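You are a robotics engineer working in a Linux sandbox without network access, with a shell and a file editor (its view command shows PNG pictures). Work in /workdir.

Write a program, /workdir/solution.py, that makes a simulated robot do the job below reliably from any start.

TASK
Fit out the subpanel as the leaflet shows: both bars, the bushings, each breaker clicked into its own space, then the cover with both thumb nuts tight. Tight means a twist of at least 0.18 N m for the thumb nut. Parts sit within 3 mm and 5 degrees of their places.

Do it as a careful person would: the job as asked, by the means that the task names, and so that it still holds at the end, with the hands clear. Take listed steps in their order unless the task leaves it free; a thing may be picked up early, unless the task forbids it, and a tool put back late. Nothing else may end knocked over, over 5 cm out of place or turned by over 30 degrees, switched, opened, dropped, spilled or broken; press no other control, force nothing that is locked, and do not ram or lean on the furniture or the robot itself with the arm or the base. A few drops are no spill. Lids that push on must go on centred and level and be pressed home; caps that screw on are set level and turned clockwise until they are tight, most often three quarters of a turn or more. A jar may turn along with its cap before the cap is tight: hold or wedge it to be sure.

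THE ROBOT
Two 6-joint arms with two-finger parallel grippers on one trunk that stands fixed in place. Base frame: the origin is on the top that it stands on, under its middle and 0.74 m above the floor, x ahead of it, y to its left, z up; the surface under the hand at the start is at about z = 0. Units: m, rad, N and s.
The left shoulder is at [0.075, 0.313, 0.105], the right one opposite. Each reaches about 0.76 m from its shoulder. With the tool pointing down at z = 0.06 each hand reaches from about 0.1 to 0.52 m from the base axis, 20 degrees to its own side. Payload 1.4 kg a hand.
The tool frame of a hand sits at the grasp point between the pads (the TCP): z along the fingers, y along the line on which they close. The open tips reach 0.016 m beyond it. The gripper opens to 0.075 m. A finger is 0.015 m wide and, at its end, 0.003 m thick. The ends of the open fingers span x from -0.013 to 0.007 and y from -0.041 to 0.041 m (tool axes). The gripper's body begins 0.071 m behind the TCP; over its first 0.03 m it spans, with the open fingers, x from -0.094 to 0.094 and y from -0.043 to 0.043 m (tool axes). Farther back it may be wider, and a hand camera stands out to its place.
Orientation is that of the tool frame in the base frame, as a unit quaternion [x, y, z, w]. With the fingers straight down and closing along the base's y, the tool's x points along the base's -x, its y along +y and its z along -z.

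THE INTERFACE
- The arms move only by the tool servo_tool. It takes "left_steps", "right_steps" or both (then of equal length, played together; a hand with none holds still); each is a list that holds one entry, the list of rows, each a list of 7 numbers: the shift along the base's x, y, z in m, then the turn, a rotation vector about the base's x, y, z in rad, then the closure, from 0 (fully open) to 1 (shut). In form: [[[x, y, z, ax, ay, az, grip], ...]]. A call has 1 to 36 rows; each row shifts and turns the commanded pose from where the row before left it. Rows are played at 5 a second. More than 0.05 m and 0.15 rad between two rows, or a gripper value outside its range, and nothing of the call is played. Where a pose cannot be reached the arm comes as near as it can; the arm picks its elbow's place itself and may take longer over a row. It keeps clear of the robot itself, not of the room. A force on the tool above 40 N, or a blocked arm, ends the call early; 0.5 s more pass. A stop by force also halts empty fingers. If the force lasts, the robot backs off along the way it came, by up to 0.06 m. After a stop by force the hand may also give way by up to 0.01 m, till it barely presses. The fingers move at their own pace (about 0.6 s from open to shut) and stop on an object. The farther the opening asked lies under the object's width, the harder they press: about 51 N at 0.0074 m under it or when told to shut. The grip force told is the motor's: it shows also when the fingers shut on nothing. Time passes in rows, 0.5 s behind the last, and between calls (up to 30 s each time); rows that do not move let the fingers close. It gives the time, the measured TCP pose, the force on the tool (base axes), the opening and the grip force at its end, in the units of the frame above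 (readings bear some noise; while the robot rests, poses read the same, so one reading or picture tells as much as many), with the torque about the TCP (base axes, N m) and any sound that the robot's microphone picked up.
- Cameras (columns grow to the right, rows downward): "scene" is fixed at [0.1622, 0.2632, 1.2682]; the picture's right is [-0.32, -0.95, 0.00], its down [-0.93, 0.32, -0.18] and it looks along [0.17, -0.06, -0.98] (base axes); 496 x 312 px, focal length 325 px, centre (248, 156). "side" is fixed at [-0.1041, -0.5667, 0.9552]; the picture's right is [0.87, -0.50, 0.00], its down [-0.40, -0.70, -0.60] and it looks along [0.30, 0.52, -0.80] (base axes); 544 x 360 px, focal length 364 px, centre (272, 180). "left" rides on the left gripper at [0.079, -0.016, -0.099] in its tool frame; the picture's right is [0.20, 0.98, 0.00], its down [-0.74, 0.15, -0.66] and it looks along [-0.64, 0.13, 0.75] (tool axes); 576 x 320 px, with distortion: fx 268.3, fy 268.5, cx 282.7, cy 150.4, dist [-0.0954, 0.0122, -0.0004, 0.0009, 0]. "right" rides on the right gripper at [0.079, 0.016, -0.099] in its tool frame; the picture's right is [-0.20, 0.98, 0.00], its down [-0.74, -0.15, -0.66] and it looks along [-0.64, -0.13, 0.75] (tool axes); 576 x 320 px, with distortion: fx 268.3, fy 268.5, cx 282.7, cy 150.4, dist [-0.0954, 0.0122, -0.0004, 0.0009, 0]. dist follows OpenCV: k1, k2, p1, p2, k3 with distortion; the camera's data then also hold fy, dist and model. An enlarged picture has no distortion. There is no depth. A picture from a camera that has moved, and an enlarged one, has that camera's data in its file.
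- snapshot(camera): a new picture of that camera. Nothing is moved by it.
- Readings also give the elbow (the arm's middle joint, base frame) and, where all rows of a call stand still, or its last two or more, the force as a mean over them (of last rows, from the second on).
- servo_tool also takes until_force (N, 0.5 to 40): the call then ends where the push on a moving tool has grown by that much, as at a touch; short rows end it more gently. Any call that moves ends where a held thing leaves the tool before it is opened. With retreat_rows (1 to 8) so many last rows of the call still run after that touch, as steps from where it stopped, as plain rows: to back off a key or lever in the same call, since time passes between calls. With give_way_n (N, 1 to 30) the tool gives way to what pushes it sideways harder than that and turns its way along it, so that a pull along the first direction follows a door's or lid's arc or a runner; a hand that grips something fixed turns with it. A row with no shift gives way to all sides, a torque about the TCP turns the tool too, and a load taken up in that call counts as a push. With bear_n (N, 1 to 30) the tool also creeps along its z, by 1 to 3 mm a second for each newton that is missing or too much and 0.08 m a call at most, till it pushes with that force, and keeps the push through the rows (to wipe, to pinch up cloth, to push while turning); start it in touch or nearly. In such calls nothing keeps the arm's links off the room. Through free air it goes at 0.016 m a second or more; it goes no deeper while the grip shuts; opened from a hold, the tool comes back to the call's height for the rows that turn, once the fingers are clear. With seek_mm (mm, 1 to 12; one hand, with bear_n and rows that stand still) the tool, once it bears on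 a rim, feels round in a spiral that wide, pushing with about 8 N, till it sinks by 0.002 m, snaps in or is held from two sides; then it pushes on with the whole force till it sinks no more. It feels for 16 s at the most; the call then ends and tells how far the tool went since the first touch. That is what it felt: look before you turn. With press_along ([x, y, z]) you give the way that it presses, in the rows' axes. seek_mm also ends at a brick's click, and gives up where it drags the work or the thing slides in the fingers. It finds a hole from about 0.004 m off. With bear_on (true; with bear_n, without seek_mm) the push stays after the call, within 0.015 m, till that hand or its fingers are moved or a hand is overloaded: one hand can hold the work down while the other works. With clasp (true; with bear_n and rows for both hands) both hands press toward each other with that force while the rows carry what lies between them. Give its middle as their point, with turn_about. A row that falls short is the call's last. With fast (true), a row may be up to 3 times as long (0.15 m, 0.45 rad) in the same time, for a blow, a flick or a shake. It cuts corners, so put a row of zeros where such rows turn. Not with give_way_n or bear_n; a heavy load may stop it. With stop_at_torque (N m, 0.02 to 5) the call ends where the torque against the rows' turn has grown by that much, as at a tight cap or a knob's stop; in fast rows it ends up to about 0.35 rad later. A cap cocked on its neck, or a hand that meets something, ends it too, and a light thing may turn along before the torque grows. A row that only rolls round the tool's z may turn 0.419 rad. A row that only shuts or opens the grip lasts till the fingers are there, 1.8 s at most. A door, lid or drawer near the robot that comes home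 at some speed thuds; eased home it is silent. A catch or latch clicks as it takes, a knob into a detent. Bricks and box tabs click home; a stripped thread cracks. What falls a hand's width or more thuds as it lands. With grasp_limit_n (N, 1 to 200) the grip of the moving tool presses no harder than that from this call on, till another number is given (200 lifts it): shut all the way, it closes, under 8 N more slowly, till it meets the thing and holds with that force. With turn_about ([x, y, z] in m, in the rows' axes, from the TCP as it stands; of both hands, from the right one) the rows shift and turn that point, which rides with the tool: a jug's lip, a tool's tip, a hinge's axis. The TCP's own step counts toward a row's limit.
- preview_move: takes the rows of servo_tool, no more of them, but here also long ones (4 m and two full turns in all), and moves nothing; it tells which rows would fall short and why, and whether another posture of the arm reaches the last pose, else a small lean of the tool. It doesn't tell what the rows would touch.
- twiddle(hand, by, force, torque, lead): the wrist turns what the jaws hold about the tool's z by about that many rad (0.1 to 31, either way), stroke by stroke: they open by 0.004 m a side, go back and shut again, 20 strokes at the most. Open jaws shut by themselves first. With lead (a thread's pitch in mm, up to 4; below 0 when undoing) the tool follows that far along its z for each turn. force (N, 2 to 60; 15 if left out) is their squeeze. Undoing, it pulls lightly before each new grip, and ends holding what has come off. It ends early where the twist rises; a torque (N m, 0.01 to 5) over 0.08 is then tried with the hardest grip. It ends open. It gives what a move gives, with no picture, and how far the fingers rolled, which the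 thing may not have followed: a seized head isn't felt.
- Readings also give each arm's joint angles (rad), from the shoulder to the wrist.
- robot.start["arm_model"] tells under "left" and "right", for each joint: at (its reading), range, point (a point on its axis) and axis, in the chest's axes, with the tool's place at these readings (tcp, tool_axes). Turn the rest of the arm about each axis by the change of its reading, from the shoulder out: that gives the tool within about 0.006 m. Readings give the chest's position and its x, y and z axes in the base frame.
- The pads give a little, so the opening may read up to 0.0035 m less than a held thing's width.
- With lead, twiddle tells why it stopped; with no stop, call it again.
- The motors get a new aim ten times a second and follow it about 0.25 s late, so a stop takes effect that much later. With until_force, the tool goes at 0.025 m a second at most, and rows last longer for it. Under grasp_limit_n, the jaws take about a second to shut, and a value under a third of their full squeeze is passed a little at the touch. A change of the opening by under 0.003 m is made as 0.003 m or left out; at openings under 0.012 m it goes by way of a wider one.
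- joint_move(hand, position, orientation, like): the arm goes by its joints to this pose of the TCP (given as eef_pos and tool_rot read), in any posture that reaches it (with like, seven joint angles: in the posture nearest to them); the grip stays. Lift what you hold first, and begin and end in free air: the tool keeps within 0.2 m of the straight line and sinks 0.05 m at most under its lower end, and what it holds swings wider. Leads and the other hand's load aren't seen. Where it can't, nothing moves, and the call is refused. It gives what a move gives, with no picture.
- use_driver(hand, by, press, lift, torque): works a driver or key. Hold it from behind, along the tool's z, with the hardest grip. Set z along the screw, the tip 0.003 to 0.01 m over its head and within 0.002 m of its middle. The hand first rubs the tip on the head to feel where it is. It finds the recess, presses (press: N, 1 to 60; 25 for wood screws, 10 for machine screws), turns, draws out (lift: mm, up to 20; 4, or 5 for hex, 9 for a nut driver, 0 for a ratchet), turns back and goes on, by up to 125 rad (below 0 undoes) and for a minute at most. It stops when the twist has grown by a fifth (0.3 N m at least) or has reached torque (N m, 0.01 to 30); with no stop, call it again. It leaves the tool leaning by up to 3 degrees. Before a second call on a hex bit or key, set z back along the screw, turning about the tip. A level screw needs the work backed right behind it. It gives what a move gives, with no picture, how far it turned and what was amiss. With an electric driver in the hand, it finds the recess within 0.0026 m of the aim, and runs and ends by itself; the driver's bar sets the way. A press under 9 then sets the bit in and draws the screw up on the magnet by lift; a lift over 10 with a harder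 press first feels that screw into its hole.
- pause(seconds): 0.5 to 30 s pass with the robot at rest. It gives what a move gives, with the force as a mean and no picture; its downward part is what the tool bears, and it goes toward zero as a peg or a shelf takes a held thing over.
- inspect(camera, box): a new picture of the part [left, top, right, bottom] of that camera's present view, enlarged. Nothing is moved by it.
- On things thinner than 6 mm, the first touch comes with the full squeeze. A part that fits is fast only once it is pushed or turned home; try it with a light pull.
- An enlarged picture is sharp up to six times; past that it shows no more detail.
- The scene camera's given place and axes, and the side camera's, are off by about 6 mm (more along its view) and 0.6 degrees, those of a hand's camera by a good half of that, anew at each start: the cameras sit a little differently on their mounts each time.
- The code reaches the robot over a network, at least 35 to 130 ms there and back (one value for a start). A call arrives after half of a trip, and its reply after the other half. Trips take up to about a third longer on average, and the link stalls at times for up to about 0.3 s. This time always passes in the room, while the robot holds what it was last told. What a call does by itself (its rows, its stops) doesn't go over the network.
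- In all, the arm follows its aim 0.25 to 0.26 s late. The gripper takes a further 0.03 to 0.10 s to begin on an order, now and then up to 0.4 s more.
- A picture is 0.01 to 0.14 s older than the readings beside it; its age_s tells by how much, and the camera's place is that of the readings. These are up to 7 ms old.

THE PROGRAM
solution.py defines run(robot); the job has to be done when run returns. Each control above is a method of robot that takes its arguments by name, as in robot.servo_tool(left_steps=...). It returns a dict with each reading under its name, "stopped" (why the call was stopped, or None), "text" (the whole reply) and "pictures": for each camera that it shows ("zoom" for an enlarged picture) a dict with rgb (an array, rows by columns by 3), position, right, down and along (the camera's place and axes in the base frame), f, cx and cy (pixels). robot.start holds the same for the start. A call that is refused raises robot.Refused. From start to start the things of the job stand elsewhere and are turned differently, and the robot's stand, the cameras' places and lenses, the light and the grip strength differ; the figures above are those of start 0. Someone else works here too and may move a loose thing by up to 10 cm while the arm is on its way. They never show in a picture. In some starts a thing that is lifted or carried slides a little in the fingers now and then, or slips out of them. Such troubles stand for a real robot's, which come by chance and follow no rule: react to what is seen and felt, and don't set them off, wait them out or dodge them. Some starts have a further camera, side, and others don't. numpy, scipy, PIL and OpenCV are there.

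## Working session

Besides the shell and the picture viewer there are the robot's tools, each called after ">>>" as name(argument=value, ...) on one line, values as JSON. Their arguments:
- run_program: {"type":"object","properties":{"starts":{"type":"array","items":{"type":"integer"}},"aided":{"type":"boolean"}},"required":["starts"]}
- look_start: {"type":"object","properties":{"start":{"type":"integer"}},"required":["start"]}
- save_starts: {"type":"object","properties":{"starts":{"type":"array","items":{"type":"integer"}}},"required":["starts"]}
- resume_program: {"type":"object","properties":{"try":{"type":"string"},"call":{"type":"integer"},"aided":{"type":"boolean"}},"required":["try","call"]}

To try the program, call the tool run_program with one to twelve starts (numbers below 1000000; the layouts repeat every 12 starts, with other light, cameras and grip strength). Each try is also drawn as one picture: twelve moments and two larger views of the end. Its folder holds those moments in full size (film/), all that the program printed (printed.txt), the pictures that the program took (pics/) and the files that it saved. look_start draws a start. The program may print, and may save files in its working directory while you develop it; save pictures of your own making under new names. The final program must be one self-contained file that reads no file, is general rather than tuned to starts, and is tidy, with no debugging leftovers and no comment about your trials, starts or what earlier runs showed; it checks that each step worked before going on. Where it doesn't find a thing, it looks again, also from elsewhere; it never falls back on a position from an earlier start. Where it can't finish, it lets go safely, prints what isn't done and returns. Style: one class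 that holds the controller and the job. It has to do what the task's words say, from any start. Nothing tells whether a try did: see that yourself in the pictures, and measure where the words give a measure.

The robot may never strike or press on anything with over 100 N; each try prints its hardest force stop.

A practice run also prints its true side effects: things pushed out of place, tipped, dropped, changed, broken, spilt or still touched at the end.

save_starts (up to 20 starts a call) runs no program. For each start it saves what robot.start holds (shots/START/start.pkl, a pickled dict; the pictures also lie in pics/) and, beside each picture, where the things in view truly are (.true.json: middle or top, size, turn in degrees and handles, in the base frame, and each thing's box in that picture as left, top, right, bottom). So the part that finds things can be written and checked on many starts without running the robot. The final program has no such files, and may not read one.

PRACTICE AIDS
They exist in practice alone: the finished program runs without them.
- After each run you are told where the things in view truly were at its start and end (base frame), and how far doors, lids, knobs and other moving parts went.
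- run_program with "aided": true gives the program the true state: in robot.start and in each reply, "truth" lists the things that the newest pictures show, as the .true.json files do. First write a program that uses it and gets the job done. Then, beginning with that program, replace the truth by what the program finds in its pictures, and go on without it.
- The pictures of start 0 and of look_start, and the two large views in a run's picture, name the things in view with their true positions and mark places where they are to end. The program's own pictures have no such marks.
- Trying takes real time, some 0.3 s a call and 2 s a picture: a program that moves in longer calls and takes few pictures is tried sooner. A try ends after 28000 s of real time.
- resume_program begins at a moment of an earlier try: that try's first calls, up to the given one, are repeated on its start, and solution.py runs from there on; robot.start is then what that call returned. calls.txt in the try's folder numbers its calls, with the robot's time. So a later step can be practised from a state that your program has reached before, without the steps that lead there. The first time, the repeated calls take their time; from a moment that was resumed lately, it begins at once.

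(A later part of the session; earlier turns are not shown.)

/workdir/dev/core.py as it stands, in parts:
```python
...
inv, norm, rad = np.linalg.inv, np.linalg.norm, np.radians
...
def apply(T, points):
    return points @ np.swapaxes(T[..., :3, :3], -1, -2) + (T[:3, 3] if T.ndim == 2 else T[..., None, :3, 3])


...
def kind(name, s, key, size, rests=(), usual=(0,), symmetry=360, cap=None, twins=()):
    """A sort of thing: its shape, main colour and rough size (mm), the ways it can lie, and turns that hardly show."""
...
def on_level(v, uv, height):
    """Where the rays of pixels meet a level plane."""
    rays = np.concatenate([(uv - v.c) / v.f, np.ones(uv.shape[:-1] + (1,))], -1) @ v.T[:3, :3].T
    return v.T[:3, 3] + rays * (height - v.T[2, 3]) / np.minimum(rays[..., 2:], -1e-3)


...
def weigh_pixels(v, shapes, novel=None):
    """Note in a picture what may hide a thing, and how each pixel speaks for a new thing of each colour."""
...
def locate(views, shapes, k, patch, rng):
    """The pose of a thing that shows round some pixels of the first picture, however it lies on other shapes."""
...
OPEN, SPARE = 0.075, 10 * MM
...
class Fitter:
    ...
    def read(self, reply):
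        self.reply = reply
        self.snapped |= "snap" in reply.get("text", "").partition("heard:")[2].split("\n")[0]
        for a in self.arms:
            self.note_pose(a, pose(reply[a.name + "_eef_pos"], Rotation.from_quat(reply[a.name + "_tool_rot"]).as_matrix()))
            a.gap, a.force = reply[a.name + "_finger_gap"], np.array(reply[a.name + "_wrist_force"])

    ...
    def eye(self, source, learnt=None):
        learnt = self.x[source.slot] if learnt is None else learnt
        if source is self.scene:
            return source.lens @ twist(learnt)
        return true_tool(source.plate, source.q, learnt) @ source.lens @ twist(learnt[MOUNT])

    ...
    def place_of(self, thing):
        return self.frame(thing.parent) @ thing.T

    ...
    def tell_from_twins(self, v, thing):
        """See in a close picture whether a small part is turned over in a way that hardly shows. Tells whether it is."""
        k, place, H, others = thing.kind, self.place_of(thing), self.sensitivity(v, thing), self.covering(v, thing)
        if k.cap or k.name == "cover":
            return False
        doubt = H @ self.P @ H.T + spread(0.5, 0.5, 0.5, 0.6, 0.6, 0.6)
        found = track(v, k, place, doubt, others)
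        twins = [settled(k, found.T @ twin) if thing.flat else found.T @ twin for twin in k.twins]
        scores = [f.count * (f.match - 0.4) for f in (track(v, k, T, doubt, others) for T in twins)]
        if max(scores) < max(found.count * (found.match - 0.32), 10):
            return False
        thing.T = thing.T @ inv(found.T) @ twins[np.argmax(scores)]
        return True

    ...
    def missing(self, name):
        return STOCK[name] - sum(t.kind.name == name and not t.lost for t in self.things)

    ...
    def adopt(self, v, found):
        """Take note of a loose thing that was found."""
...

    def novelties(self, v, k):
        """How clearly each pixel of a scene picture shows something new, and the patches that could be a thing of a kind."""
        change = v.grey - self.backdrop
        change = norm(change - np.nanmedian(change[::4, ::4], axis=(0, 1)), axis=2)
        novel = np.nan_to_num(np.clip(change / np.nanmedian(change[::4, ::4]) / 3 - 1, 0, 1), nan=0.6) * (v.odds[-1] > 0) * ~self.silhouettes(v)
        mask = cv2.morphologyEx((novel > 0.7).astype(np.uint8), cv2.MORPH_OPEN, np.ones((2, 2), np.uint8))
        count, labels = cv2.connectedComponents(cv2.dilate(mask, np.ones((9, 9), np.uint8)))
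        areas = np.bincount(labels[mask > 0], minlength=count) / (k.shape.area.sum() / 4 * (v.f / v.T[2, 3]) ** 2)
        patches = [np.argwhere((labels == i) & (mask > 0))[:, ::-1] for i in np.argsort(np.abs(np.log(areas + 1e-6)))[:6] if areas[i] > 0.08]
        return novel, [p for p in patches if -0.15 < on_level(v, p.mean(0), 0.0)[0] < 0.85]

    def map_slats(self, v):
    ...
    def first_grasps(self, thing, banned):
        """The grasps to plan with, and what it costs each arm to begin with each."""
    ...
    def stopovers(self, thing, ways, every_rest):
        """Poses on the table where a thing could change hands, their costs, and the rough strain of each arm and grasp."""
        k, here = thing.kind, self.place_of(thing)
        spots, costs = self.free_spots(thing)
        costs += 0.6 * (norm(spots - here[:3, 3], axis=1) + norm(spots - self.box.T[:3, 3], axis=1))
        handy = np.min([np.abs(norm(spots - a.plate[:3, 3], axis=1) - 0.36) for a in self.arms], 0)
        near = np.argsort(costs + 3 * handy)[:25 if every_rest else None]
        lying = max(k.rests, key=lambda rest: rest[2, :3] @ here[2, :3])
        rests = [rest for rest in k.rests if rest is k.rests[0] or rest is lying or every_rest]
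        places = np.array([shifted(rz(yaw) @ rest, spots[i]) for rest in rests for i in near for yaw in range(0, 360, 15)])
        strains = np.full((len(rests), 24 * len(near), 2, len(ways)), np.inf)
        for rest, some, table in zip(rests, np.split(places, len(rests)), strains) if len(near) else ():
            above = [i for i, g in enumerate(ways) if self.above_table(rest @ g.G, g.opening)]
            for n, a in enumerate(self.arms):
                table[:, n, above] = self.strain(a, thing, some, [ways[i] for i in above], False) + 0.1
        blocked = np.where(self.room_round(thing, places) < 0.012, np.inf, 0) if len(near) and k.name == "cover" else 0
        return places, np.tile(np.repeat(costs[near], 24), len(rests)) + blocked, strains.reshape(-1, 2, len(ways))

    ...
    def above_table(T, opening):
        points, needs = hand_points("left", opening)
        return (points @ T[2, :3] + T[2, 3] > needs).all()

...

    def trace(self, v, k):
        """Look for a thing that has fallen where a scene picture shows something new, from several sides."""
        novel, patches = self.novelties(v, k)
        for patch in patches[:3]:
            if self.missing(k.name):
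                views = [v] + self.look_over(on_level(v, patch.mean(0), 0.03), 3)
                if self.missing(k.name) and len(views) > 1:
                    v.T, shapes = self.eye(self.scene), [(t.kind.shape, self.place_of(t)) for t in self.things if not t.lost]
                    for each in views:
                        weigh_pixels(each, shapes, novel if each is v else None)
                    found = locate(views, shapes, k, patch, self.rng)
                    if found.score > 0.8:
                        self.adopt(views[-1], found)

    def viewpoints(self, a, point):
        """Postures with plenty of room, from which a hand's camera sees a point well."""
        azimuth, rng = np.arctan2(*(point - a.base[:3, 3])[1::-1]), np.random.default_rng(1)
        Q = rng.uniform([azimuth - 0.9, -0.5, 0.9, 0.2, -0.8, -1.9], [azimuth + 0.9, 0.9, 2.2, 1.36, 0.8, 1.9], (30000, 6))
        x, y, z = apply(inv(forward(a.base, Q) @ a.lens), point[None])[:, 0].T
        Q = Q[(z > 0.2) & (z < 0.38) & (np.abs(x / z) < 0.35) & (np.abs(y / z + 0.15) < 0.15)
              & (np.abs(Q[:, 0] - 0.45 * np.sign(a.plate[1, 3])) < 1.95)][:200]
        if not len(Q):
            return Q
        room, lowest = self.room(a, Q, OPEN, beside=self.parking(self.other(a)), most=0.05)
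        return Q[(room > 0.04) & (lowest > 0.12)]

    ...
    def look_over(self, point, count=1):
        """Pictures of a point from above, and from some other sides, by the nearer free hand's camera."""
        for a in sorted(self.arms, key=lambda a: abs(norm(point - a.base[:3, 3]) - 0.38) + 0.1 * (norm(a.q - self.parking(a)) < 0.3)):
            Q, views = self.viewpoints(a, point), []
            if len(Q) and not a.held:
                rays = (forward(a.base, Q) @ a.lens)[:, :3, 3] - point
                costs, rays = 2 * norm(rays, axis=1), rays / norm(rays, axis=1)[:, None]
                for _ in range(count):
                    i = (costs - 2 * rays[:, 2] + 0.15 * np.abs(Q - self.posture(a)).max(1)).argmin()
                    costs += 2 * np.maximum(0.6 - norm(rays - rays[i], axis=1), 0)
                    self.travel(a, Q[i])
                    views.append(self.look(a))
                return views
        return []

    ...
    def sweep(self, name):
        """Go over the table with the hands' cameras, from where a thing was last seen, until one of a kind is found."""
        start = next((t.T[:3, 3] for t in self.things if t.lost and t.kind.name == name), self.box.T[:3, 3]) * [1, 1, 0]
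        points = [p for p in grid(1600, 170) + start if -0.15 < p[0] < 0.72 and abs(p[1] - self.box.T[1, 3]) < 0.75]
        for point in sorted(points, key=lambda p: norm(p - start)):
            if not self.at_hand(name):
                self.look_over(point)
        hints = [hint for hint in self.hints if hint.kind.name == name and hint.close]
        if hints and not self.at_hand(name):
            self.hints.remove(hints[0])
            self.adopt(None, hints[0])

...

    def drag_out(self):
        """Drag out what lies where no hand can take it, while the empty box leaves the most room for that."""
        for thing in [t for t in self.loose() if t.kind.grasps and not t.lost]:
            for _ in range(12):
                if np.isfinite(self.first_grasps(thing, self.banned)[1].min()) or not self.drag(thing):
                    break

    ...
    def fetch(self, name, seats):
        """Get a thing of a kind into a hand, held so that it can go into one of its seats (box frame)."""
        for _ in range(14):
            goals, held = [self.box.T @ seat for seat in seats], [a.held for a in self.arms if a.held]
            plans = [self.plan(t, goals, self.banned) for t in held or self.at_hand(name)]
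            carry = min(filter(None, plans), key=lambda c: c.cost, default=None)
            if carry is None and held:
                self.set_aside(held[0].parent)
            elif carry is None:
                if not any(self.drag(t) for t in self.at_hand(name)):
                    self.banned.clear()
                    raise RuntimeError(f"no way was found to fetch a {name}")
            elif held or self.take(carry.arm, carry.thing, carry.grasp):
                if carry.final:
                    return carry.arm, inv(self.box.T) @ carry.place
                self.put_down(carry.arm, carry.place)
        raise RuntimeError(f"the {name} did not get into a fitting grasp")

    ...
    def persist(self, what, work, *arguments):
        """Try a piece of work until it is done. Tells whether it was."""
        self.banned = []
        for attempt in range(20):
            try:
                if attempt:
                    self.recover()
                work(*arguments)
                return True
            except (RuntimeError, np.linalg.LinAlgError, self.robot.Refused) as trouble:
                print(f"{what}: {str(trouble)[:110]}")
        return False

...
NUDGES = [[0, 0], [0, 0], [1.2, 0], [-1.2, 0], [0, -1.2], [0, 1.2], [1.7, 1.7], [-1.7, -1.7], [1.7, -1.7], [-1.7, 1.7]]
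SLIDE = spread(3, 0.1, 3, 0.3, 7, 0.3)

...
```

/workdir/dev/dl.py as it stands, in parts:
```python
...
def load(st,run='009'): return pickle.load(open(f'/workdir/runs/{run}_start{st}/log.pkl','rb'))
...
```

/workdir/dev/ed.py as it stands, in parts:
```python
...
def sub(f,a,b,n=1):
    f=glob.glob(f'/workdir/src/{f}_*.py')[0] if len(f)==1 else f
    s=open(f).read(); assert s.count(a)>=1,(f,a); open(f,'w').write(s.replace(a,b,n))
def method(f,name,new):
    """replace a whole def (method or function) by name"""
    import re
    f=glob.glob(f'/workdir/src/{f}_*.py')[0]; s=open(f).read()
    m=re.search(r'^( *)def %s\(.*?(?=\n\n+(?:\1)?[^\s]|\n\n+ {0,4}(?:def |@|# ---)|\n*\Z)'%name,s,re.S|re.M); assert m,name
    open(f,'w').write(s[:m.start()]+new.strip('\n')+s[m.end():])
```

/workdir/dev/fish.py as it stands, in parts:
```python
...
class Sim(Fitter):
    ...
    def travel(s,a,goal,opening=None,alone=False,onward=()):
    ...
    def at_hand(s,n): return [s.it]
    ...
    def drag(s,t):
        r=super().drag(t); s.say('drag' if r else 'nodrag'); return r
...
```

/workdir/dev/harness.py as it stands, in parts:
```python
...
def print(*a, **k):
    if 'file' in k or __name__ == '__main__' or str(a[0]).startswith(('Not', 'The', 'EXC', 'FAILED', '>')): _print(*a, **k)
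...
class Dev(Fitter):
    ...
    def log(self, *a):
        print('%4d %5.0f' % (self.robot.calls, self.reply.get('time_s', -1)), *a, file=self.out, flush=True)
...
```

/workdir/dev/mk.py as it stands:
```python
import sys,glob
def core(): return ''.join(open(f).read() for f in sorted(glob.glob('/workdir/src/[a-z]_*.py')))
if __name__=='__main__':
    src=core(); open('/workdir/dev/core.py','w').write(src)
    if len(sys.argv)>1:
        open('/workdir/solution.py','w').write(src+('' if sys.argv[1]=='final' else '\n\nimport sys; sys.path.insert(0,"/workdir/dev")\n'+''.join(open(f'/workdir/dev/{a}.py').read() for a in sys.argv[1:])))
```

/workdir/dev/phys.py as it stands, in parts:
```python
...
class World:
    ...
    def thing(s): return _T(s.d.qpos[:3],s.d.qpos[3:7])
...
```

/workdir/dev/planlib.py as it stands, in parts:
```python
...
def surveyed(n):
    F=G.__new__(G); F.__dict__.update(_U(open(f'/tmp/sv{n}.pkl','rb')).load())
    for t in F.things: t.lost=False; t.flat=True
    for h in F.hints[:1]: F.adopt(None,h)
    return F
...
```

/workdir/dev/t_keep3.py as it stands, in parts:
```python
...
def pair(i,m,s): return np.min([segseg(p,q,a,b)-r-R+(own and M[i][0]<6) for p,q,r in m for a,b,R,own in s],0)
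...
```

```bash
cd /workdir/dev; export OMP_NUM_THREADS=1 OPENBLAS_NUM_THREADS=1
head -c 900 rawlib.py; echo; cat planlib.py | head -30; sed -n '/def first_grasps/,/def free_spots/p' ../src_043/g_move.py; grep -h "TAKE" ../runs/039_start148/log.txt ../runs/039_start149/log.txt | cut -c12-60 | sed 's/TAKE //; s/ breaker//; s/axis //; s/lean //; s/\[.*//' | tr '\n' ';'
```

```text
import sys,glob; sys.path.insert(0,'/workdir'); sys.path.insert(0,'/workdir/dev')
exec(open('/workdir/dev/core.py').read()); exec(open('/workdir/dev/harness.py').read())
import mont
def raw(path):
    d=_U(open(path,'rb')).load(); v=view(dict(rgb=cv2.imdecode(d['jpg'],1),f=d['f'],cx=d['c'][0]+.5,cy=d['c'][1]+.5),d['T']); v.blind=cv2.imdecode(d['blind'],0); v.d=NS(**d); return v
def draw(v,items,scale=1,col=(0,255,0)):
    im=cv2.resize(v.rgb[...,::-1],None,fx=scale,fy=scale,interpolation=cv2.INTER_CUBIC)
    for s,T in items:
        for u in pixels(v,apply(T,s.edge[seen_edges(v,s,T)])): cv2.circle(im,tuple(np.round(((u+.5)*scale-.5)*8).astype(int)),5,col,-1,cv2.LINE_AA,3)
    return im
class _R:
    Refused=KeyError; truth=None; calls=0
def state(run,call=None):
    n,s=run.split('_'); ps=sorted(glob.glob(f'/workdir/runs/{int(n):03d}_start{s}/state_*.pkl'),key=lambda p:int(p.split('_')[
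# offline: plan and route the whole job kinematically from the surveys of t_surv.py
exec(open('/workdir/dev/rawlib.py').read())
class G(Fitter):
    def held_back(s,a,Q): return None
def surveyed(n):
    F=G.__new__(G); F.__dict__.update(_U(open(f'/tmp/sv{n}.pkl','rb')).load())
    for t in F.things: t.lost=False; t.flat=True
    for h in F.hints[:1]: F.adopt(None,h)
    return F
def put(F,a,q): F.note_pose(a,F.reading_for(a,q))
    def first_grasps(self, thing, banned):
        """The grasps to plan with, and what it costs each arm to begin with each."""
        grasps, here = thing.kind.grasps, self.place_of(thing)
        if thing.parent is not None and thing.parent is not self.box:
            held = self.tipped(thing)
            return grasps + held, np.array([[np.inf] * len(grasps) + [0 if a is thing.parent else np.inf] * len(held) for a in self.arms])

        def costs(some):
            return np.array([self.strain(a, thing, [here], [NS(G=g.pick, opening=g.opening) for g in some], banned=banned)[0]
                             for a in self.arms])

        begin = costs(grasps)
        if (begin + [g.cost for g in grasps]).min() > 1.5:
            odd = odd_grasps(thing.kind, here, lambda tools: np.any([self.reach(a, tools)[2] > 0 for a in self.arms], 0))
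            cost = costs(odd)
            best = np.argsort(cost.min(0) + [g.cost for g in odd])[:8]
            grasps, begin = grasps + [odd[i] for i in best], np.c_[begin, cost[:, best]]
        return grasps, begin

    def free_spots(self, thing):
neutral bar left 1  30 ;ground bar right 1 odd 29 ;ground bar right 1  10 ;bushing right 0  0 ;bushing right 0  10 ;bushing right 1  0 ;orange right 0  30 ;orange right 0  6 ;orange right 0  48 ;orange right 0  0 ;yellow right 0  42 ;yellow right 0  6 ;white right 0  30 ;white right 0  6 ;blue right 0  42 ;blue right 0  6 ;yellow right 0  30 ;yellow right 0  12 ;yellow right 2 odd 42 ;yellow right 1  50 ;yellow right 0  6 ;yellow right 2 odd 47 ;yellow right 0  42 ;yellow right 0  6 ;white right 2 odd 48 ;white right 0  42 ;white right 0  0 ;cover right 0  10 ;nut right 1  0 ;nut right 1  0 ;neutral bar right 1  10 ;ground bar left 1 odd 40 ;ground bar right 1  10 ;bushing right 1  10 ;bushing right 1  10 ;bushing right 1  20 ;orange right 0  0 ;orange right 0  48 ;orange right 0  6 ;yellow right 0  12 ;yellow right 0  30 ;yellow right 0  6 ;white right 0  0 ;white right 0  30 ;white right 0  6 ;blue right 0  30 ;blue right 0  6 ;yellow right 2 odd 25 ;yellow right 0  42 ;yellow right 0  6 ;yellow right 2 odd 45 ;yellow right 0  42 ;yellow right 0  6 ;white right 2 odd 49 ;white right 0  42 ;white right 0  6 ;cover left 0  30 ;cover right 0  0 ;nut right 1  0 ;nut right 1  40 ;nut right 1  0 ;
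```

```bash
cd /workdir/dev; export OMP_NUM_THREADS=1 OPENBLAS_NUM_THREADS=1
grep -h "LOCATE\|DROP" ../runs/043*/log.txt | cut -c1-140; sed -n 1,75p ../src/c_view.py
```

```text
  71   147 DROP sabotage neutral bar in box at [-81 -128 106]
  89   192   LOCATE neutral bar score 1.68 [-32 -114 33] up [-0.2 0.0 -1.0] true-err [-9 2 5] tilt 117 cpu 5
 137   293   LOCATE neutral bar score 1.78 [-31 -114 30] up [0.3 -0.0 -1.0] true-err [-13 4 3] tilt 114 cpu 5
 146   228 DROP sabotage ground bar in box at [88 -107 125]
 259   360 DROP sabotage bushing in box at [-3 -132 125]
 277   384   LOCATE bushing score 4.19 [12 -121 21] up [0.3 -0.6 -0.7] true-err [-3 2 -0] tilt 43 cpu 5
  72   122 DROP sabotage neutral bar in box at [51 -77 113]
  90   170   LOCATE neutral bar score 0.03 [-346 -493 45] up [1.0 0.1 -0.1] true-err [-386 -360 -6] tilt 91 cpu 5
 115   241   LOCATE neutral bar score 0.51 [-395 -506 9] up [-0.0 -0.2 -1.0] true-err [-437 -373 -43] tilt 87 cpu 5
 121   264   LOCATE neutral bar score 0.72 [35 -132 52] up [-0.9 0.1 -0.4] true-err [-4 -1 1] tilt 87 cpu 5
 182   411   LOCATE neutral bar score 0.17 [-348 -503 44] up [-1.0 0.1 0.2] true-err [-390 -370 -8] tilt 90 cpu 5
 188   434   LOCATE neutral bar score 0.75 [37 -129 51] up [-0.9 -0.0 0.4] true-err [-3 1 -0] tilt 90 cpu 4
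 194   465   LOCATE neutral bar score 0.49 [-390 -231 44] up [-1.0 -0.1 -0.1] true-err [-431 -99 -8] tilt 90 cpu 4
 250   594   LOCATE neutral bar score 0.29 [-352 -498 46] up [-0.9 0.1 0.3] true-err [-395 -366 -5] tilt 90 cpu 5
 256   623   LOCATE neutral bar score 0.81 [26 -119 19] up [0.2 -0.5 -0.8] true-err [-14 10 -32] tilt 90 cpu 5
 272   678   LOCATE neutral bar score 0.22 [-342 -491 47] up [1.0 -0.1 0.3] true-err [-385 -360 -4] tilt 90 cpu 5
 278   709   LOCATE neutral bar score 0.65 [55 -82 48] up [-0.9 0.3 -0.4] true-err [16 47 -4] tilt 90 cpu 4
 284   741   LOCATE neutral bar score 0.39 [-390 -230 43] up [0.9 0.1 -0.4] true-err [-430 -98 -9] tilt 90 cpu 5
 339   858   LOCATE neutral bar score 0.61 [83 -69 69] up [0.0 0.3 1.0] true-err [44 60 17] tilt 90 cpu 5
 345   893   LOCATE neutral bar score 0.27 [-392 -262 15] up [-0.1 0.0 -1.0] true-err [-433 -130 -37] tilt 90 cpu 5
 404  1049   LOCATE neutral bar score 0.17 [-392 -510 41] up [0.9 0.0 -0.4] true-err [-434 -379 -10] tilt 90 cpu 5
 410  1076   LOCATE neutral bar score 0.79 [55 -77 50] up [-0.8 0.3 -0.5] true-err [15 52 -1] tilt 90 cpu 5
 416  1108   LOCATE neutral bar score 0.36 [-390 -231 43] up [-0.9 -0.1 -0.5] true-err [-430 -100 -9] tilt 90 cpu 5
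 458  1206 DROP None [318 -459 113] box [292 -300] stopped in row 3 (ri of 21
 101   168   LOCATE neutral bar score 0.38 [-225 361 46] up [-1.0 -0.1 -0.1] true-err [8 10 1] tilt 90 cpu 5
 107   201   LOCATE neutral bar score -0.40 [258 411 10] up [0.2 -0.3 -0.9] true-err [490 58 -35] tilt 90 cpu 5
 236   425 DROP sabotage neutral bar in box at [-71 109 98]


# ---------------------------------------------------------------- pictures

def view(picture, place=None):
    """An undistorted picture with its camera; place overrides where the camera is said to be."""
    if place is None:
        axes = np.c_[picture["right"], picture["down"], picture["along"]]
        place = pose(picture["position"], Rotation.from_matrix(axes).as_matrix())
    rgb = np.asarray(picture["rgb"])
    return NS(rgb=rgb, T=place, f=picture["f"], c=np.array([picture["cx"], picture["cy"]]) - 0.5,
              grey=cv2.GaussianBlur(np.sqrt(rgb.astype(np.float32) + 10) * 20, (0, 0), 0.8),
              blind=np.zeros(rgb.shape[:2], np.uint8), strokes={}, odds=None)


def pixels(v, points):
    X = apply(inv(v.T), points)
    return v.c + v.f * X[..., :2] / np.maximum(X[..., 2:], 1e-3)


def on_level(v, uv, height):
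    """Where the rays of pixels meet a level plane."""
    rays = np.concatenate([(uv - v.c) / v.f, np.ones(uv.shape[:-1] + (1,))], -1) @ v.T[:3, :3].T
    return v.T[:3, 3] + rays * (height - v.T[2, 3]) / np.minimum(rays[..., 2:], -1e-3)


def paint(image, v, points, value=1):
    """Fill the outline that a convex body has in a picture."""
    points = points[apply(inv(v.T), points)[:, 2] > 0.01]
    if len(points) > 2:
        corners = np.round(pixels(v, points).clip(-5000, 5000)).astype(np.int32)
        cv2.fillConvexPoly(image, cv2.convexHull(corners), value)


def hidden(hulls, eye, points):
    rays = points - eye
    end = 1 - 0.6 * MM / norm(rays, axis=1)
    out = np.zeros(len(points), bool)
    for hull in hulls:
        rate = rays @ hull[:, :3].T
        with np.errstate(divide="ignore", invalid="ignore"):
            t = -(hull[:, :3] @ eye + hull[:, 3] + 5e-5) / rate
        enter, leave = np.where(rate < 0, t, 0).max(1), np.where(rate > 0, t, 9).min(1)
        out |= (enter < leave) & (enter < end) & (leave > 0)
    return out


def in_sight(v, s, T, points, facing, others=()):
    """Indices of a shape's points that face the camera and that nothing covers."""
    world = apply(T, points)
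    uv = pixels(v, world)
    i = np.flatnonzero(facing & (uv > 3).all(1) & (uv < np.array(v.blind.shape[::-1]) - 4).all(1))
    i = i[v.blind[uv[i, 1].astype(int), uv[i, 0].astype(int)] == 0]
    for other, place in [(s, T), *others]:
        back = inv(place)
        i = i[~hidden(other.hulls, apply(back, v.T[:3, 3]), apply(back, world[i]))]
    return i


def seen_edges(v, s, T, others=()):
    rays = apply(inv(T), v.T[:3, 3]) - s.edge
    one, two = (rays * s.side1).sum(1) > 0, (rays * s.side2).sum(1) > 0
    height = s.edge @ T[2, :3].round()
    telling = (height > height.max() - 3.7 * MM) | (np.arange(len(height)) % 3 == 0) | (not s.mirror)
    return in_sight(v, s, T, s.edge, np.where(s.rounded, one ^ two, one | two) & telling, others)


def edge_normals(v, s, T, i):
    uv = pixels(v, apply(T, s.edge[i]))
    t = pixels(v, apply(T, s.edge[i] + 1e-4 * s.along[i])) - uv
    t /= norm(t, axis=1)[:, None] + 1e-12
    return uv, np.c_[-t[:, 1], t[:, 0]]


def steps_across(v, uv, n, reach):
```

```bash
cd /workdir; sed -n 1,254p src/d_find.py
```

```text
# ---------------------------------------------------------------- finding things on the table

# Logarithms of brightness, red / green and blue / green against the wood: mean, then spread.
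TONES = [("wood", (0.0, 0.0, 0.0), (0.05, 0.015, 0.033)), ("wood", (-0.15, 0.02, -0.04), (0.13, 0.022, 0.045)),
         ("dark", (-0.70, -0.02, 0.08), (0.20, 0.04, 0.07)), ("grey", (-0.06, -0.05, 0.10), (0.17, 0.025, 0.04)),
         ("white", (0.17, -0.04, 0.08), (0.10, 0.03, 0.05)), ("red", (-0.70, 0.70, 0.0), (0.25, 0.20, 0.10)),
         ("orange", (-0.25, 0.32, -0.50), (0.20, 0.08, 0.16)), ("yellow", (0.0, 0.03, -0.72), (0.22, 0.06, 0.20)),
         ("blue", (-0.35, -0.32, 0.46), (0.22, 0.12, 0.14)), ("brass", (-0.32, 0.15, -0.50), (0.22, 0.05, 0.15)),
         ("brown", (-0.22, 0.11, -0.21), (0.20, 0.035, 0.06))]
ALIKE = [("grey", "white"), ("yellow", "brass")]


def bare_wood(v, tone):
    """The tone that the bare table has across a picture."""
    small = tone[2::4, 2::4]
    uv = np.stack(np.meshgrid(np.arange(small.shape[1]), np.arange(small.shape[0])), -1) * 4.0 + 2
    place = on_level(v, uv, 0.0)
    table = (v.blind[2::4, 2::4] == 0) & (np.abs(place[..., 0] - 0.3) < 0.36) & (np.abs(place[..., 1]) < 0.95)
    if table.sum() < 100:
        table[:] = True
    warmth = small[..., 1] - small[..., 2]
    light = table & (small[..., 0] > np.percentile(small[table][:, 0], 80) - 0.4)
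    near = light & (warmth >= np.percentile(warmth[light], 50))
    wood = np.zeros_like(small) + np.median(small[near], 0)
    span = float(np.sqrt(table.sum()))
    for blur, width in ((span / 4, 2.0), (span / 7, 1.5), (span / 12, 1.2), (span / 20, 1.0)):
        off = (small - wood) / width
        near = (v.blind[2::4, 2::4] == 0) & (np.abs(off) < [0.15, 0.04, 0.08]).all(-1) & (off[..., 2] - off[..., 1] < 0.06 / width)
        near = near.astype(np.float32) * np.where(table, 1, 0.3).astype(np.float32)
        wood += (cv2.GaussianBlur((small - wood) * near[..., None], (0, 0), blur)
                 / (cv2.GaussianBlur(near, (0, 0), blur)[..., None] + 0.05))
    return cv2.resize(wood, tone.shape[1::-1])


def read_colours(v):
    """For each colour and pixel, how strongly the pixel speaks for it (1) or against it (-1)."""
    logs = np.log(cv2.GaussianBlur(v.rgb.astype(np.float32), (0, 0), 0.8) + 4)
    tone = np.dstack([logs[..., 1], logs[..., 0] - logs[..., 1], logs[..., 2] - logs[..., 1]])
    tone -= bare_wood(v, tone)
    like = np.zeros((len(COLOURS),) + tone.shape[:2], np.float32)
    for colour, mean, width in TONES:
        far = sum(((tone[..., k] - mean[k]) / width[k]) ** 2 for k in range(3))
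        like[COLOURS.index(colour)] += (1 + far / 8) ** -5.5 / np.prod(width) ** 0.5
    like /= like.sum(0) + 1e-9
    for pair in ALIKE:
        both = [COLOURS.index(c) for c in pair]
        like[both] = like[both].sum(0)
    like[COLOURS.index("any")] = 1 - like[0]
    v.odds = (like - like[0]) * (v.blind == 0)
    v.odds[0] = -v.odds[COLOURS.index("any")]
    change = (cv2.Sobel(v.grey, cv2.CV_32F, 1, 0) ** 2 + cv2.Sobel(v.grey, cv2.CV_32F, 0, 1) ** 2).sum(2) / 64
    v.sharp = change / (change + 100)


def blot(v, bodies, grow=0):
    """Take convex bodies out of a picture."""
    mask = np.zeros_like(v.blind)
    for body in bodies:
        paint(mask, v, body)
    mask = cv2.dilate(mask, np.ones((2 * grow + 1,) * 2, np.uint8))
    v.blind |= mask
    for maps in [v.odds] * (v.odds is not None) + list(v.strokes.values()):
        maps[:, mask > 0] = 0


def solids_of(thing):
    return [apply(thing.T, solid) for solid in thing.kind.shape.solids]


def facing_spots(v, s, T, most=150):
    """Places, colours and shares of the points on a shape's near faces."""
    rays = apply(inv(T), v.T[:3, 3]) - s.spot
    slant = (rays * s.facing).sum(1) / norm(rays, axis=1)
    area, i = telling_areas(s, T) * slant, np.flatnonzero(slant > 0.05)
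    i = i[np.argsort((i * 0.618034) % 1)[:most]]
    return apply(T, s.spot[i]), s.tint[i], area[i] / area[i].sum()


def around(v, k, T):
    """Points on the table just outside a thing's outline."""
    outline = cv2.convexHull(pixels(v, apply(T, k.shape.corners)).astype(np.float32))[:, 0]
    outline = np.vstack([outline, outline[:1]])
    length = np.r_[0, np.cumsum(norm(np.diff(outline, axis=0), axis=1))]
    at = np.linspace(0, length[-1], 40, endpoint=False)
    points = on_level(v, np.c_[np.interp(at, length, outline[:, 0]), np.interp(at, length, outline[:, 1])], 0.0)
    along = np.roll(points, -1, 0) - np.roll(points, 1, 0)
    out = np.cross(along, UP) / (norm(along, axis=1)[:, None] + 1e-9)
    return points + out * np.sign(((points - points.mean(0)) * out).sum()) * (3 * MM + 0.06 * k.size)


def colour_scores(v, k, T, shifts):
    points, tint, share = facing_spots(v, k.shape, T)
    return (lookup(v.odds, tint, pixels(v, points + shifts[:, None])) @ share
            + 0.4 * lookup(v.odds, 0, pixels(v, around(v, k, T) + shifts[:, None])).mean(1))


def judge(v, k, T, others=()):
    """How well a thing explains the picture, by colour and edges, and how much of it shows."""
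    s, eye = k.shape, apply(inv(T), v.T[:3, 3])
    area = telling_areas(s, T) * ((eye - s.spot) * s.facing).sum(1) / norm(eye - s.spot, axis=1)
    front = np.flatnonzero(area > 0)
    front = front[~hidden(s.hulls, eye, s.spot[front])]
    i = in_sight(v, s, T, s.spot, area > 0, others)
    found = NS(kind=k, T=T, shown=area[i].sum() / max(area[front].sum(), 1e-9), colour=0.0, cap=0.0, edges=0.0, score=0.0)
    if len(i) >= 8:
        odds = lookup(v.odds, s.tint[i], pixels(v, apply(T, s.spot[i])))
        cap = s.tint[i] == COLOURS.index(k.cap or ("dark" if k.name in ("nut", "neutral bar") else k.key))
        found.colour = float(odds @ area[i] / area[i].sum())
        found.cap = float(odds[cap].mean()) if cap.any() else 0.0
        found.edges = fit(v, s, T, spread(*[0.2] * 6), (2,), others).match
        bare = lookup(v.odds, 0, pixels(v, around(v, k, T))).mean()
        found.score = 0.5 * found.colour + 0.2 * found.cap + 0.2 * bare + 1.5 * found.edges + 0.2 * min(found.shown, 0.7)
    return found


def toggle_vote(v, s, T, others=()):
    """Between 1 and -1: whether a picture shows a breaker's dark toggle where it should be, or on the opposite side."""
    light, levels = np.log(v.rgb.max(2) + 10.0)[None], []
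    parts = [[hull for hull, solid in zip(s.hulls, s.solids) if round(solid[:, 2].max() / MM) == top] for top in (46, 60, 69)]
    for place, opposite in ((T, T @ rz(180)), (T @ rz(180), T)):
        facing = ((apply(inv(place), v.T[:3, 3]) - s.spot) * s.facing).sum(1) > 0
        points = apply(place, s.spot[in_sight(v, s, place, s.spot, facing & (s.spot[:, 2] > 61 * MM), others)])
        eye, beyond = apply(inv(opposite), v.T[:3, 3]), apply(inv(opposite), 2 * points - v.T[:3, 3])
        body, cap, toggle = (hidden(hulls, eye, beyond) for hulls in parts)
        points = points[~toggle & (cap | ~body)]
        if len(points) < 3:
            return 0.0
        levels.append(np.median(lookup(light, 0, pixels(v, points))))
    contrast = levels[1] - levels[0]
    return float(np.sign(contrast) * np.clip(abs(contrast) / 0.4 - 0.6, 0, 1) * min(1, v.f / norm(v.T[:3, 3] - T[:3, 3]) / 2500))


def lying_spread(k, shift, swing):
    """The doubt (mm, degrees) about a thing that lies on the table; the cover can lie aslant on its stand."""
    return spread(shift, shift, 6, 2.5, 2.5, swing) if k.name == "cover" else spread(shift, shift, 0.2, 0.15, 0.15, swing)


def polish(v, k, T, reach, swing):
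    """The best fit within some mm and degrees of a pose on the table."""
    s, shifts = k.shape, grid(reach, reach / 4)
    blur = max(1.5, round(reach / 10 * MM * v.f / norm(v.T[:3, 3] - T[:3, 3])))
    trials = [about(apply(T, s.centre), np.r_[0, 0, 0, 0, 0, rad(a)]) @ T for a in np.linspace(-swing, swing, 5)]
    scores = np.array([0.5 * colour_scores(v, k, t, shifts) + edge_scores(v, s, t, shifts, blur=blur) * blur / 1.5 for t in trials])
    a, b = np.unravel_index(scores.argmax(), scores.shape)
    return judge(v, k, fit(v, s, shifted(trials[a], shifts[b]), lying_spread(k, 7, 8), (2 * blur + 2, blur + 2, 2)).T)


def search_at(v, k, seed, rests):
    """The best ways for a thing to lie where its main colour shows at a pixel."""
    s, tries = k.shape, []
    reach = max(0.4 * k.size, norm(s.centre - s.corners, axis=1).max() - k.size / 2) / MM
    shifts, step = grid(reach, reach / (5 if reach < 25 else 8)), 10 if k.size < 0.1 else 6
    for r in rests:
        for yaw in k.yaws(r, step):
            T = rz(yaw) @ k.rests[r]
            T = shifted(T, on_level(v, seed, 0.0) * [1, 1, 0])
            points, tint, share = facing_spots(v, s, T)
            share = share * ((tint == COLOURS.index(k.key)) + 1e-6)
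            middle = share @ points / share.sum()
            T = shifted(T, on_level(v, seed, middle[2]) - middle)
            scores = colour_scores(v, k, T, shifts)
            if k.key == "grey":
                scores += 2 * edge_scores(v, s, T, shifts)
            tries.append((scores.max(), shifted(T, shifts[scores.argmax()])))
    tries.sort(key=lambda t: -t[0])
    picked = []
    for score, T in tries:
        if score > max(0.2, 0.75 * tries[0][0]) and len(picked) < 5 and all(distance(T, o)[1] > 2.2 * step for o in picked):
            picked.append(T)
    return [polish(v, k, T, max(reach / 5, 3), step * 0.7) for T in picked]


def seeds(v, k):
    """Pixels within the arms' reach where a thing's main colour and edges are densest, the best first."""
    size = k.size * v.f / norm(v.T[:3, 3] - on_level(v, np.array(v.blind.shape[::-1]) / 2, 0.0))
    shrink = max(1, int(size / 8))
    colour, sharp = (cv2.GaussianBlur(cv2.resize(m, None, fx=1 / shrink, fy=1 / shrink, interpolation=cv2.INTER_AREA),
                                      (0, 0), size / shrink / 3.5)
                     for m in (v.odds[COLOURS.index(k.key)].clip(0, 1), v.sharp * (v.blind == 0)))
    pale = k.key == "grey"
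    dense = (colour + 0.1) * sharp if pale else colour
    rows, columns = np.nonzero((dense >= cv2.dilate(dense, np.ones((5, 5), np.uint8))) & (dense > (0.015 if pale else 0.15)))
    uv = ((np.c_[columns, rows] + 0.5) * shrink - 0.5)[np.argsort(-dense[rows, columns])]
    x, y, _ = on_level(v, uv, 0.0).T
    return uv[(x > -0.13) & (np.hypot(x - 0.06, np.abs(y) - 0.3) < 0.7 + 2 * k.size)], size


PLAUSIBLE, CERTAIN_NEAR, CERTAIN = 1.35, 1.62, 1.9


def plausible(found, cap=0.0):
    return found.score > PLAUSIBLE and found.shown > 0.35 and (found.kind.cap is None or found.cap > cap)


def find(v, kinds, most, every_rest, certain):
    """Up to so many things of these kinds, which share their main colour, and the finds that score less than certain.

    Each certain one is taken out of the picture.
    """
    things, doubtful, tried = [], [], []
    while len(things) < most and len(tried) < 2 * most + 8:
        points, size = seeds(v, kinds[0])
        fresh = [p for p in points if all(norm(p - old) > size / 4 for old in tried)]
        if not fresh:
            break
        tried.append(fresh[0])
        (x, y), r = fresh[0].astype(int), int(size) + 1
        for k in kinds:
            window = v.odds[COLOURS.index(k.cap or "any"), max(0, y - r):y + r, max(0, x - r):x + r]
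            if (window > 0.5).sum() > 0.02 * size ** 2:
                doubtful += filter(plausible, search_at(v, k, fresh[0], range(len(k.rests)) if every_rest else k.usual))
        doubtful.sort(key=lambda f: -f.score)
        if doubtful and doubtful[0].score > certain:
            things.append(doubtful.pop(0))
            blot(v, solids_of(things[-1]), 2)
            doubtful = list(filter(plausible, (judge(v, f.kind, f.T) for f in doubtful)))
    return things, doubtful


# The leaflet's title and drawings: from, to across the sheet, and from, to up its slope (mm).
PRINT = np.array([(-72, 195, 270, 290), (112, 188, 195, 245), (12, 88, 188, 235), (-88, -12, 188, 235), (-200, -130, 178, 222),
                  (105, 195, 88, 135), (28, 100, 88, 140), (-85, -16, 100, 145), (-188, -112, 100, 145),
                  (55, 148, 12, 68), (-152, -50, 3, 71)])


def find_leaflet(v):
    """The leaflet, by the pattern of its print; as a list, which is empty if it is not there."""
    y, up = np.stack(np.meshgrid(np.arange(-200, 201, 20), np.arange(8, 297, 20))).reshape(2, -1, 1)
    paper = ~((y > PRINT[:, 0]) & (y < PRINT[:, 1]) & (up > PRINT[:, 2]) & (up < PRINT[:, 3])).any(1)
    sheet = np.c_[-96 + 0.4646 * up, y, 0.8855 * up] * MM
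    light = np.pad([cv2.GaussianBlur(v.grey[..., 1], (0, 0), 5), v.blind == 0], ((0, 0), (1, 1), (1, 1)))

    def likeness(T, shifts):
        uv = pixels(v, apply(T, sheet) + shifts[:, None]) + 1
        seen = lookup(light, 1, uv)
        a, b = (seen * (x - (seen * x).sum(1)[:, None] / (seen.sum(1)[:, None] + 1)) for x in (lookup(light, 0, uv), paper))
        return (a * b).sum(1) / (norm(a, axis=1) * norm(b, axis=1) + 1) * np.sqrt(seen.mean(1))

    T, shifts = np.eye(4), grid(900, 20) + [0.65, 0, 0]
    for shifts, yaws in ((shifts[np.abs(shifts[:, 0] - 0.7) < 0.22], range(-35, 36, 7)), (grid(16, 4), range(-4, 5))):
        scores = np.array([likeness(T @ rz(yaw), shifts) for yaw in yaws])
        i, j = np.unravel_index(scores.argmax(), scores.shape)
        T = shifted(T @ rz(yaws[i]), shifts[j])
    return [NS(kind=KINDS["leaflet"], T=T, score=2 + scores.max())] * int(scores.max() > 0.45)


def track(v, k, T, doubt, others=()):
    """The best fit of a thing that is expected at T, give or take a covariance."""
    s, rng, starts = k.shape, np.random.default_rng(0), [T]
    i = seen_edges(v, s, T, others)
    if len(i) < 12:
        return fit(v, s, T, doubt, (2,), others)
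```

```bash
cd /workdir/dev; export OMP_NUM_THREADS=1 OPENBLAS_NUM_THREADS=1
cat t_twin.py; cat ed.py; sed -n '/TAKE neutral/,/DROP\|PUT/p' ../runs/043_start164/log.txt | head -24 | grep -v "  mv" | cut -c1-150
```

```text
exec(open('/workdir/dev/rawlib.py').read())
import re
for run in sys.argv[2:]:
    n,s=run.split('_'); d=f'/workdir/runs/{int(n):03d}_start{s}'
    L=open(d+'/log.txt').read().split('\n')
    for i,l in enumerate(L):
        m=re.match(r'\s*(\d+)\s+\S+ PIC (left|right) f (\d+)',l)
        if not m or int(m[3])<400: continue
        o=re.search(r'obs (\w+) (\w) ',L[i+1]+' '+L[i+2])
        if not o: continue
        v=pic(run,int(m[1]))
        c=[(k,T,w,D) for k,T,w,D in v.d.things if _short(k)==o[1] and w=={'T':'table','H':'hand','B':'box'}[o[2]]]
        if not c or c[0][0].family not in sys.argv[1]: continue
        k,T,w,D=min(c,key=lambda c:norm(pixels(v,apply(c[1],c[0].shape.centre[None]))[0]-np.array(v.blind.shape[::-1])/2))
        D=D+spread(0.5,0.5,0.5,0.6,0.6,0.6)
        f0=track(v,k,T,D); T=f0.T
        fs=[f0]+[track(v,k,T@t,D) for t in k.twins]
        tr=[t for t in v.d.truth or [] if k.name in t['name']]; cc=apply(T,k.shape.centre)
        tr=min(tr,key=lambda t:norm(cc-t['centre'])) if tr else None
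        print(run,m[1],o[1],o[2],'tilt %3.0f'%np.degrees(np.arccos(T[2,2].clip(-1,1))),'true',tr and tr['tilt'],' '.join('%d/%.2f=%.0f'%(f.count,f.match,f.count*(f.match-0.4)) for f in fs))
import glob
def sub(f,a,b,n=1):
    f=glob.glob(f'/workdir/src/{f}_*.py')[0] if len(f)==1 else f
    s=open(f).read(); assert s.count(a)>=1,(f,a); open(f,'w').write(s.replace(a,b,n))
def method(f,name,new):
    """replace a whole def (method or function) by name"""
    import re
    f=glob.glob(f'/workdir/src/{f}_*.py')[0]; s=open(f).read()
    m=re.search(r'^( *)def %s\(.*?(?=\n\n+(?:\1)?[^\s]|\n\n+ {0,4}(?:def |@|# ---)|\n*\Z)'%name,s,re.S|re.M); assert m,name
    open(f,'w').write(s[:m.start()]+new.strip('\n')+s[m.end():])
  50    90 TAKE neutral bar left axis 1 odd lean 43 [530 790 -0]
  53    98 PIC left f 228
  53    98   obs neba T True n314 m0.71 s0 [1.6 -0.0 -0.2][0.1 -0.0 -0.2] j1.87 sh1.00 true-err [3 5 1] tilt 0
  53    98   obs grba T True n241 m0.80 s0 [-0.0 0.2 -0.5][0.1 0.4 -0.0] j1.66 sh0.38 true-err [4 5 1] tilt 0
  54    98 PIC left f 535
  54    98   obs neba T True n314 m0.71 s1 [0.7 0.8 -0.7][-0.1 -0.1 -0.1]  true-err [4 5 1] tilt 0
  63   107 PIC left f 496
  63   107   TWIN neutral bar [-0.0 1.0 -0.0] true-err [3 6 -2] tilt 1
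  63   107   obs neba H True n94 m0.64 s5 [0.0 -0.8 -0.5][-6.1 6.5 0.7]  true-err [3 5 -3] tilt 1
  63   107 !! TROUBLE fitting the neutral bar RuntimeError('the neutral bar sits otherwise in the fingers')
  63   107 RECOVER
  73   108 PIC scene f 1117
  73   108   obs bo T True n2250 m0.84 s0 [-0.1 0.0 1.7][-0.0 0.1 0.0]  
```

```bash
cd /workdir/dev; export OMP_NUM_THREADS=1 OPENBLAS_NUM_THREADS=1
python3 t_twin.py bar 43_164 43_158 43_156 43_161 39_148 39_149 39_153 39_154 2>&1 | grep " H " | cut -c1-120 | head -30
```

```text
43_164 63 neba H tilt   6 true 1 96/0.60=20 128/0.84=56 61/0.49=6 121/0.88=58
43_164 76 neba H tilt  89 true 82 54/0.48=4 40/0.43=1 53/0.53=7 61/0.51=7
43_158 81 neba H tilt   7 true 8 83/0.65=20 58/0.65=15 46/0.74=16 59/0.67=16
43_158 84 neba H tilt   1 true 1 18/0.59=3 17/0.59=3 14/0.65=4 18/0.56=3
43_158 207 grba H tilt  89 true 89 177/0.79=70 152/0.73=51 108/0.94=58 170/0.67=46
43_158 210 grba H tilt   1 true 2 179/0.80=71 156/0.68=44 106/0.91=54 169/0.64=40
39_148 102 neba H tilt   0 true 0 171/0.55=26 122/0.48=9 83/0.56=13 135/0.47=9
39_153 114 grba H tilt   3 true 2 149/0.67=40 136/0.53=18 92/0.76=33 117/0.58=22
39_153 117 grba H tilt   1 true 3 141/0.72=44 116/0.59=22 90/0.88=43 116/0.57=20
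```

```bash
cd /workdir/dev; export OMP_NUM_THREADS=1 OPENBLAS_NUM_THREADS=1
cat > /tmp/e1.py <<'E'
exec(open('/workdir/dev/ed.py').read())
sub('f','''if k.cap or k.name == "cover":
            return False''','''if k.cap or k.name == "cover" or k.family == "bar" and thing.parent is not None:
            return False''')
sub('g','''            above = [i for i, g in enumerate(ways) if self.above_table(rest @ g.G, g.opening)]
''','''            slender = k.family == "bar" and abs(rest[2, 0]) > 0.9
            above = [i for i, g in enumerate(ways) if self.above_table(rest @ g.G, g.opening) and not (slender and g.cost)]
''')
sub('h','''                if not any(self.drag(t) for t in self.at_hand(name)):
''','''                if not any(self.drag(t) for t in self.at_hand(name) if self.out_of_grasp(t)):
''')
sub('h','''                if np.isfinite(self.first_grasps(thing, self.banned)[1].min()) or not self.drag(thing):
''','''                if not (self.out_of_grasp(thing) and self.drag(thing)):
''')
sub('h','''    def drag_out(self):''','''    def out_of_grasp(self, thing):
        return not np.isfinite(self.first_grasps(thing, self.banned)[1].min())

    def drag_out(self):''')
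sub('h','''    def viewpoints(self, a, point):
        """Postures with plenty of room, from which a hand's camera sees a point well."""''','''    def viewpoints(self, a, point, above=0.15):
        """Postures with plenty of room, from which a hand's camera sees a point some way (rad) above the fingers."""''')
sub('h','(np.abs(y / z + 0.15) < 0.15)','(np.abs(y / z + above) < 0.15 - (above - 0.15) / 4)')
sub('h','Q, views = self.viewpoints(a, point), []','Q, views = self.viewpoints(a, point, 0.3), []')
sub('h','''                    self.travel(a, Q[i])
                    views''','''                    self.travel(a, Q[i], OPEN)
                    views''')
method('h','trace','''
    def trace(self, v, k):
        """Look for a thing that has fallen where a scene picture shows something new, from several sides."""
        novel, patches = self.novelties(v, k, self.last_seen(k.name))
        best = NS(score=0.35)
        for patch in patches[:3]:
            if self.missing(k.name) and best.score < 0.8:
                views = [v] + self.look_over(on_level(v, patch.mean(0), 0.03), 3)
                if self.missing(k.name) and len(views) > 1:
                    v.T, shapes = self.eye(self.scene), [(t.kind.shape, self.place_of(t)) for t in self.things if not t.lost]
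                    for each in views:
                        weigh_pixels(each, shapes, novel if each is v else None)
                    best = max(best, locate(views, shapes, k, patch, self.rng), key=lambda found: found.score)
        if self.missing(k.name) and best.score > 0.35:
            self.adopt(None, best)

    def last_seen(self, name):
        """Where on the table a thing of a kind was lost, or else the box stands."""
        return next((t for t in self.things if t.lost and t.kind.name == name), self.box).T[:3, 3] * [1, 1, 0]
''')
sub('h','''        start = next((t.T[:3, 3] for t in self.things if t.lost and t.kind.name == name), self.box.T[:3, 3]) * [1, 1, 0]
''','''        start = self.last_seen(name)
''')
sub('f','''    def novelties(self, v, k):
        """How clearly each pixel of a scene picture shows something new, and the patches that could be a thing of a kind."""''','''    def novelties(self, v, k, near):
        """How clearly each pixel of a scene picture shows something new, and the patches that could be a thing lost near a point."""''')
sub('f','''        patches = [np.argwhere((labels == i) & (mask > 0))[:, ::-1] for i in np.argsort(np.abs(np.log(areas + 1e-6)))[:6] if areas[i] > 0.08]
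        return novel, [p for p in patches if -0.15 < on_level(v, p.mean(0), 0.0)[0] < 0.85]
''','''        ranked = []
        for i in np.flatnonzero(areas > 0.08):
            patch = np.argwhere((labels == i) & (mask > 0))[:, ::-1]
            place = on_level(v, patch.mean(0), 0.0)
            if -0.15 < place[0] < 0.85:
                ranked.append((abs(np.log(areas[i])) + norm(place - near) / 0.15, patch))
        return novel, [patch for _, patch in sorted(ranked, key=lambda pair: pair[0])]
''')
sub('h','''        self.banned = []
        for attempt in range(20):
''','''        self.banned, deadline = [], self.reply["time_s"] + PATIENCE
        for attempt in range(20):
            if self.reply["time_s"] > deadline:
                break
''')
sub('h','SLIDE = spread','PATIENCE = 1500\nSLIDE = spread')
E
python3 /tmp/e1.py; python3 mk.py; python3 - <<'E'
exec(open('/workdir/dev/planlib.py').read())
for n in (0,2,8):
    F=surveyed(n)
    for p in ([0,0,0.03],[0.06,0.12,0.03],[-0.07,-0.12,0.03]):
        print([ (len(F.viewpoints(a,apply(F.box.T,np.array(p)))),len(F.viewpoints(a,apply(F.box.T,np.array(p)),0.3))) for a in F.arms],end=' ')
    print()
E
grep -n "time_s" ../start0/*.json | head -2; python3 -c "
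import pickle;d=pickle.load(open('/workdir/shots/0/start.pkl','rb'));print(d['time_s'])"
```

```text
[(91, 63), (81, 127)] [(93, 78), (33, 66)] [(101, 74), (98, 122)] 
[(40, 44), (7, 4)] [(57, 102), (67, 49)] [(5, 9), (5, 1)] 
[(38, 20), (17, 35)] [(104, 110), (1, 4)] [(13, 6), (71, 99)] 
0.0grep: ../start0/*.json: No such file or directory
```

```bash
cd /workdir/dev; python3 mk.py final; python3 -c "import ast;ast.parse(open('/workdir/solution.py').read())"; cp -r ../src ../src_044
```

```text
(no output)
```

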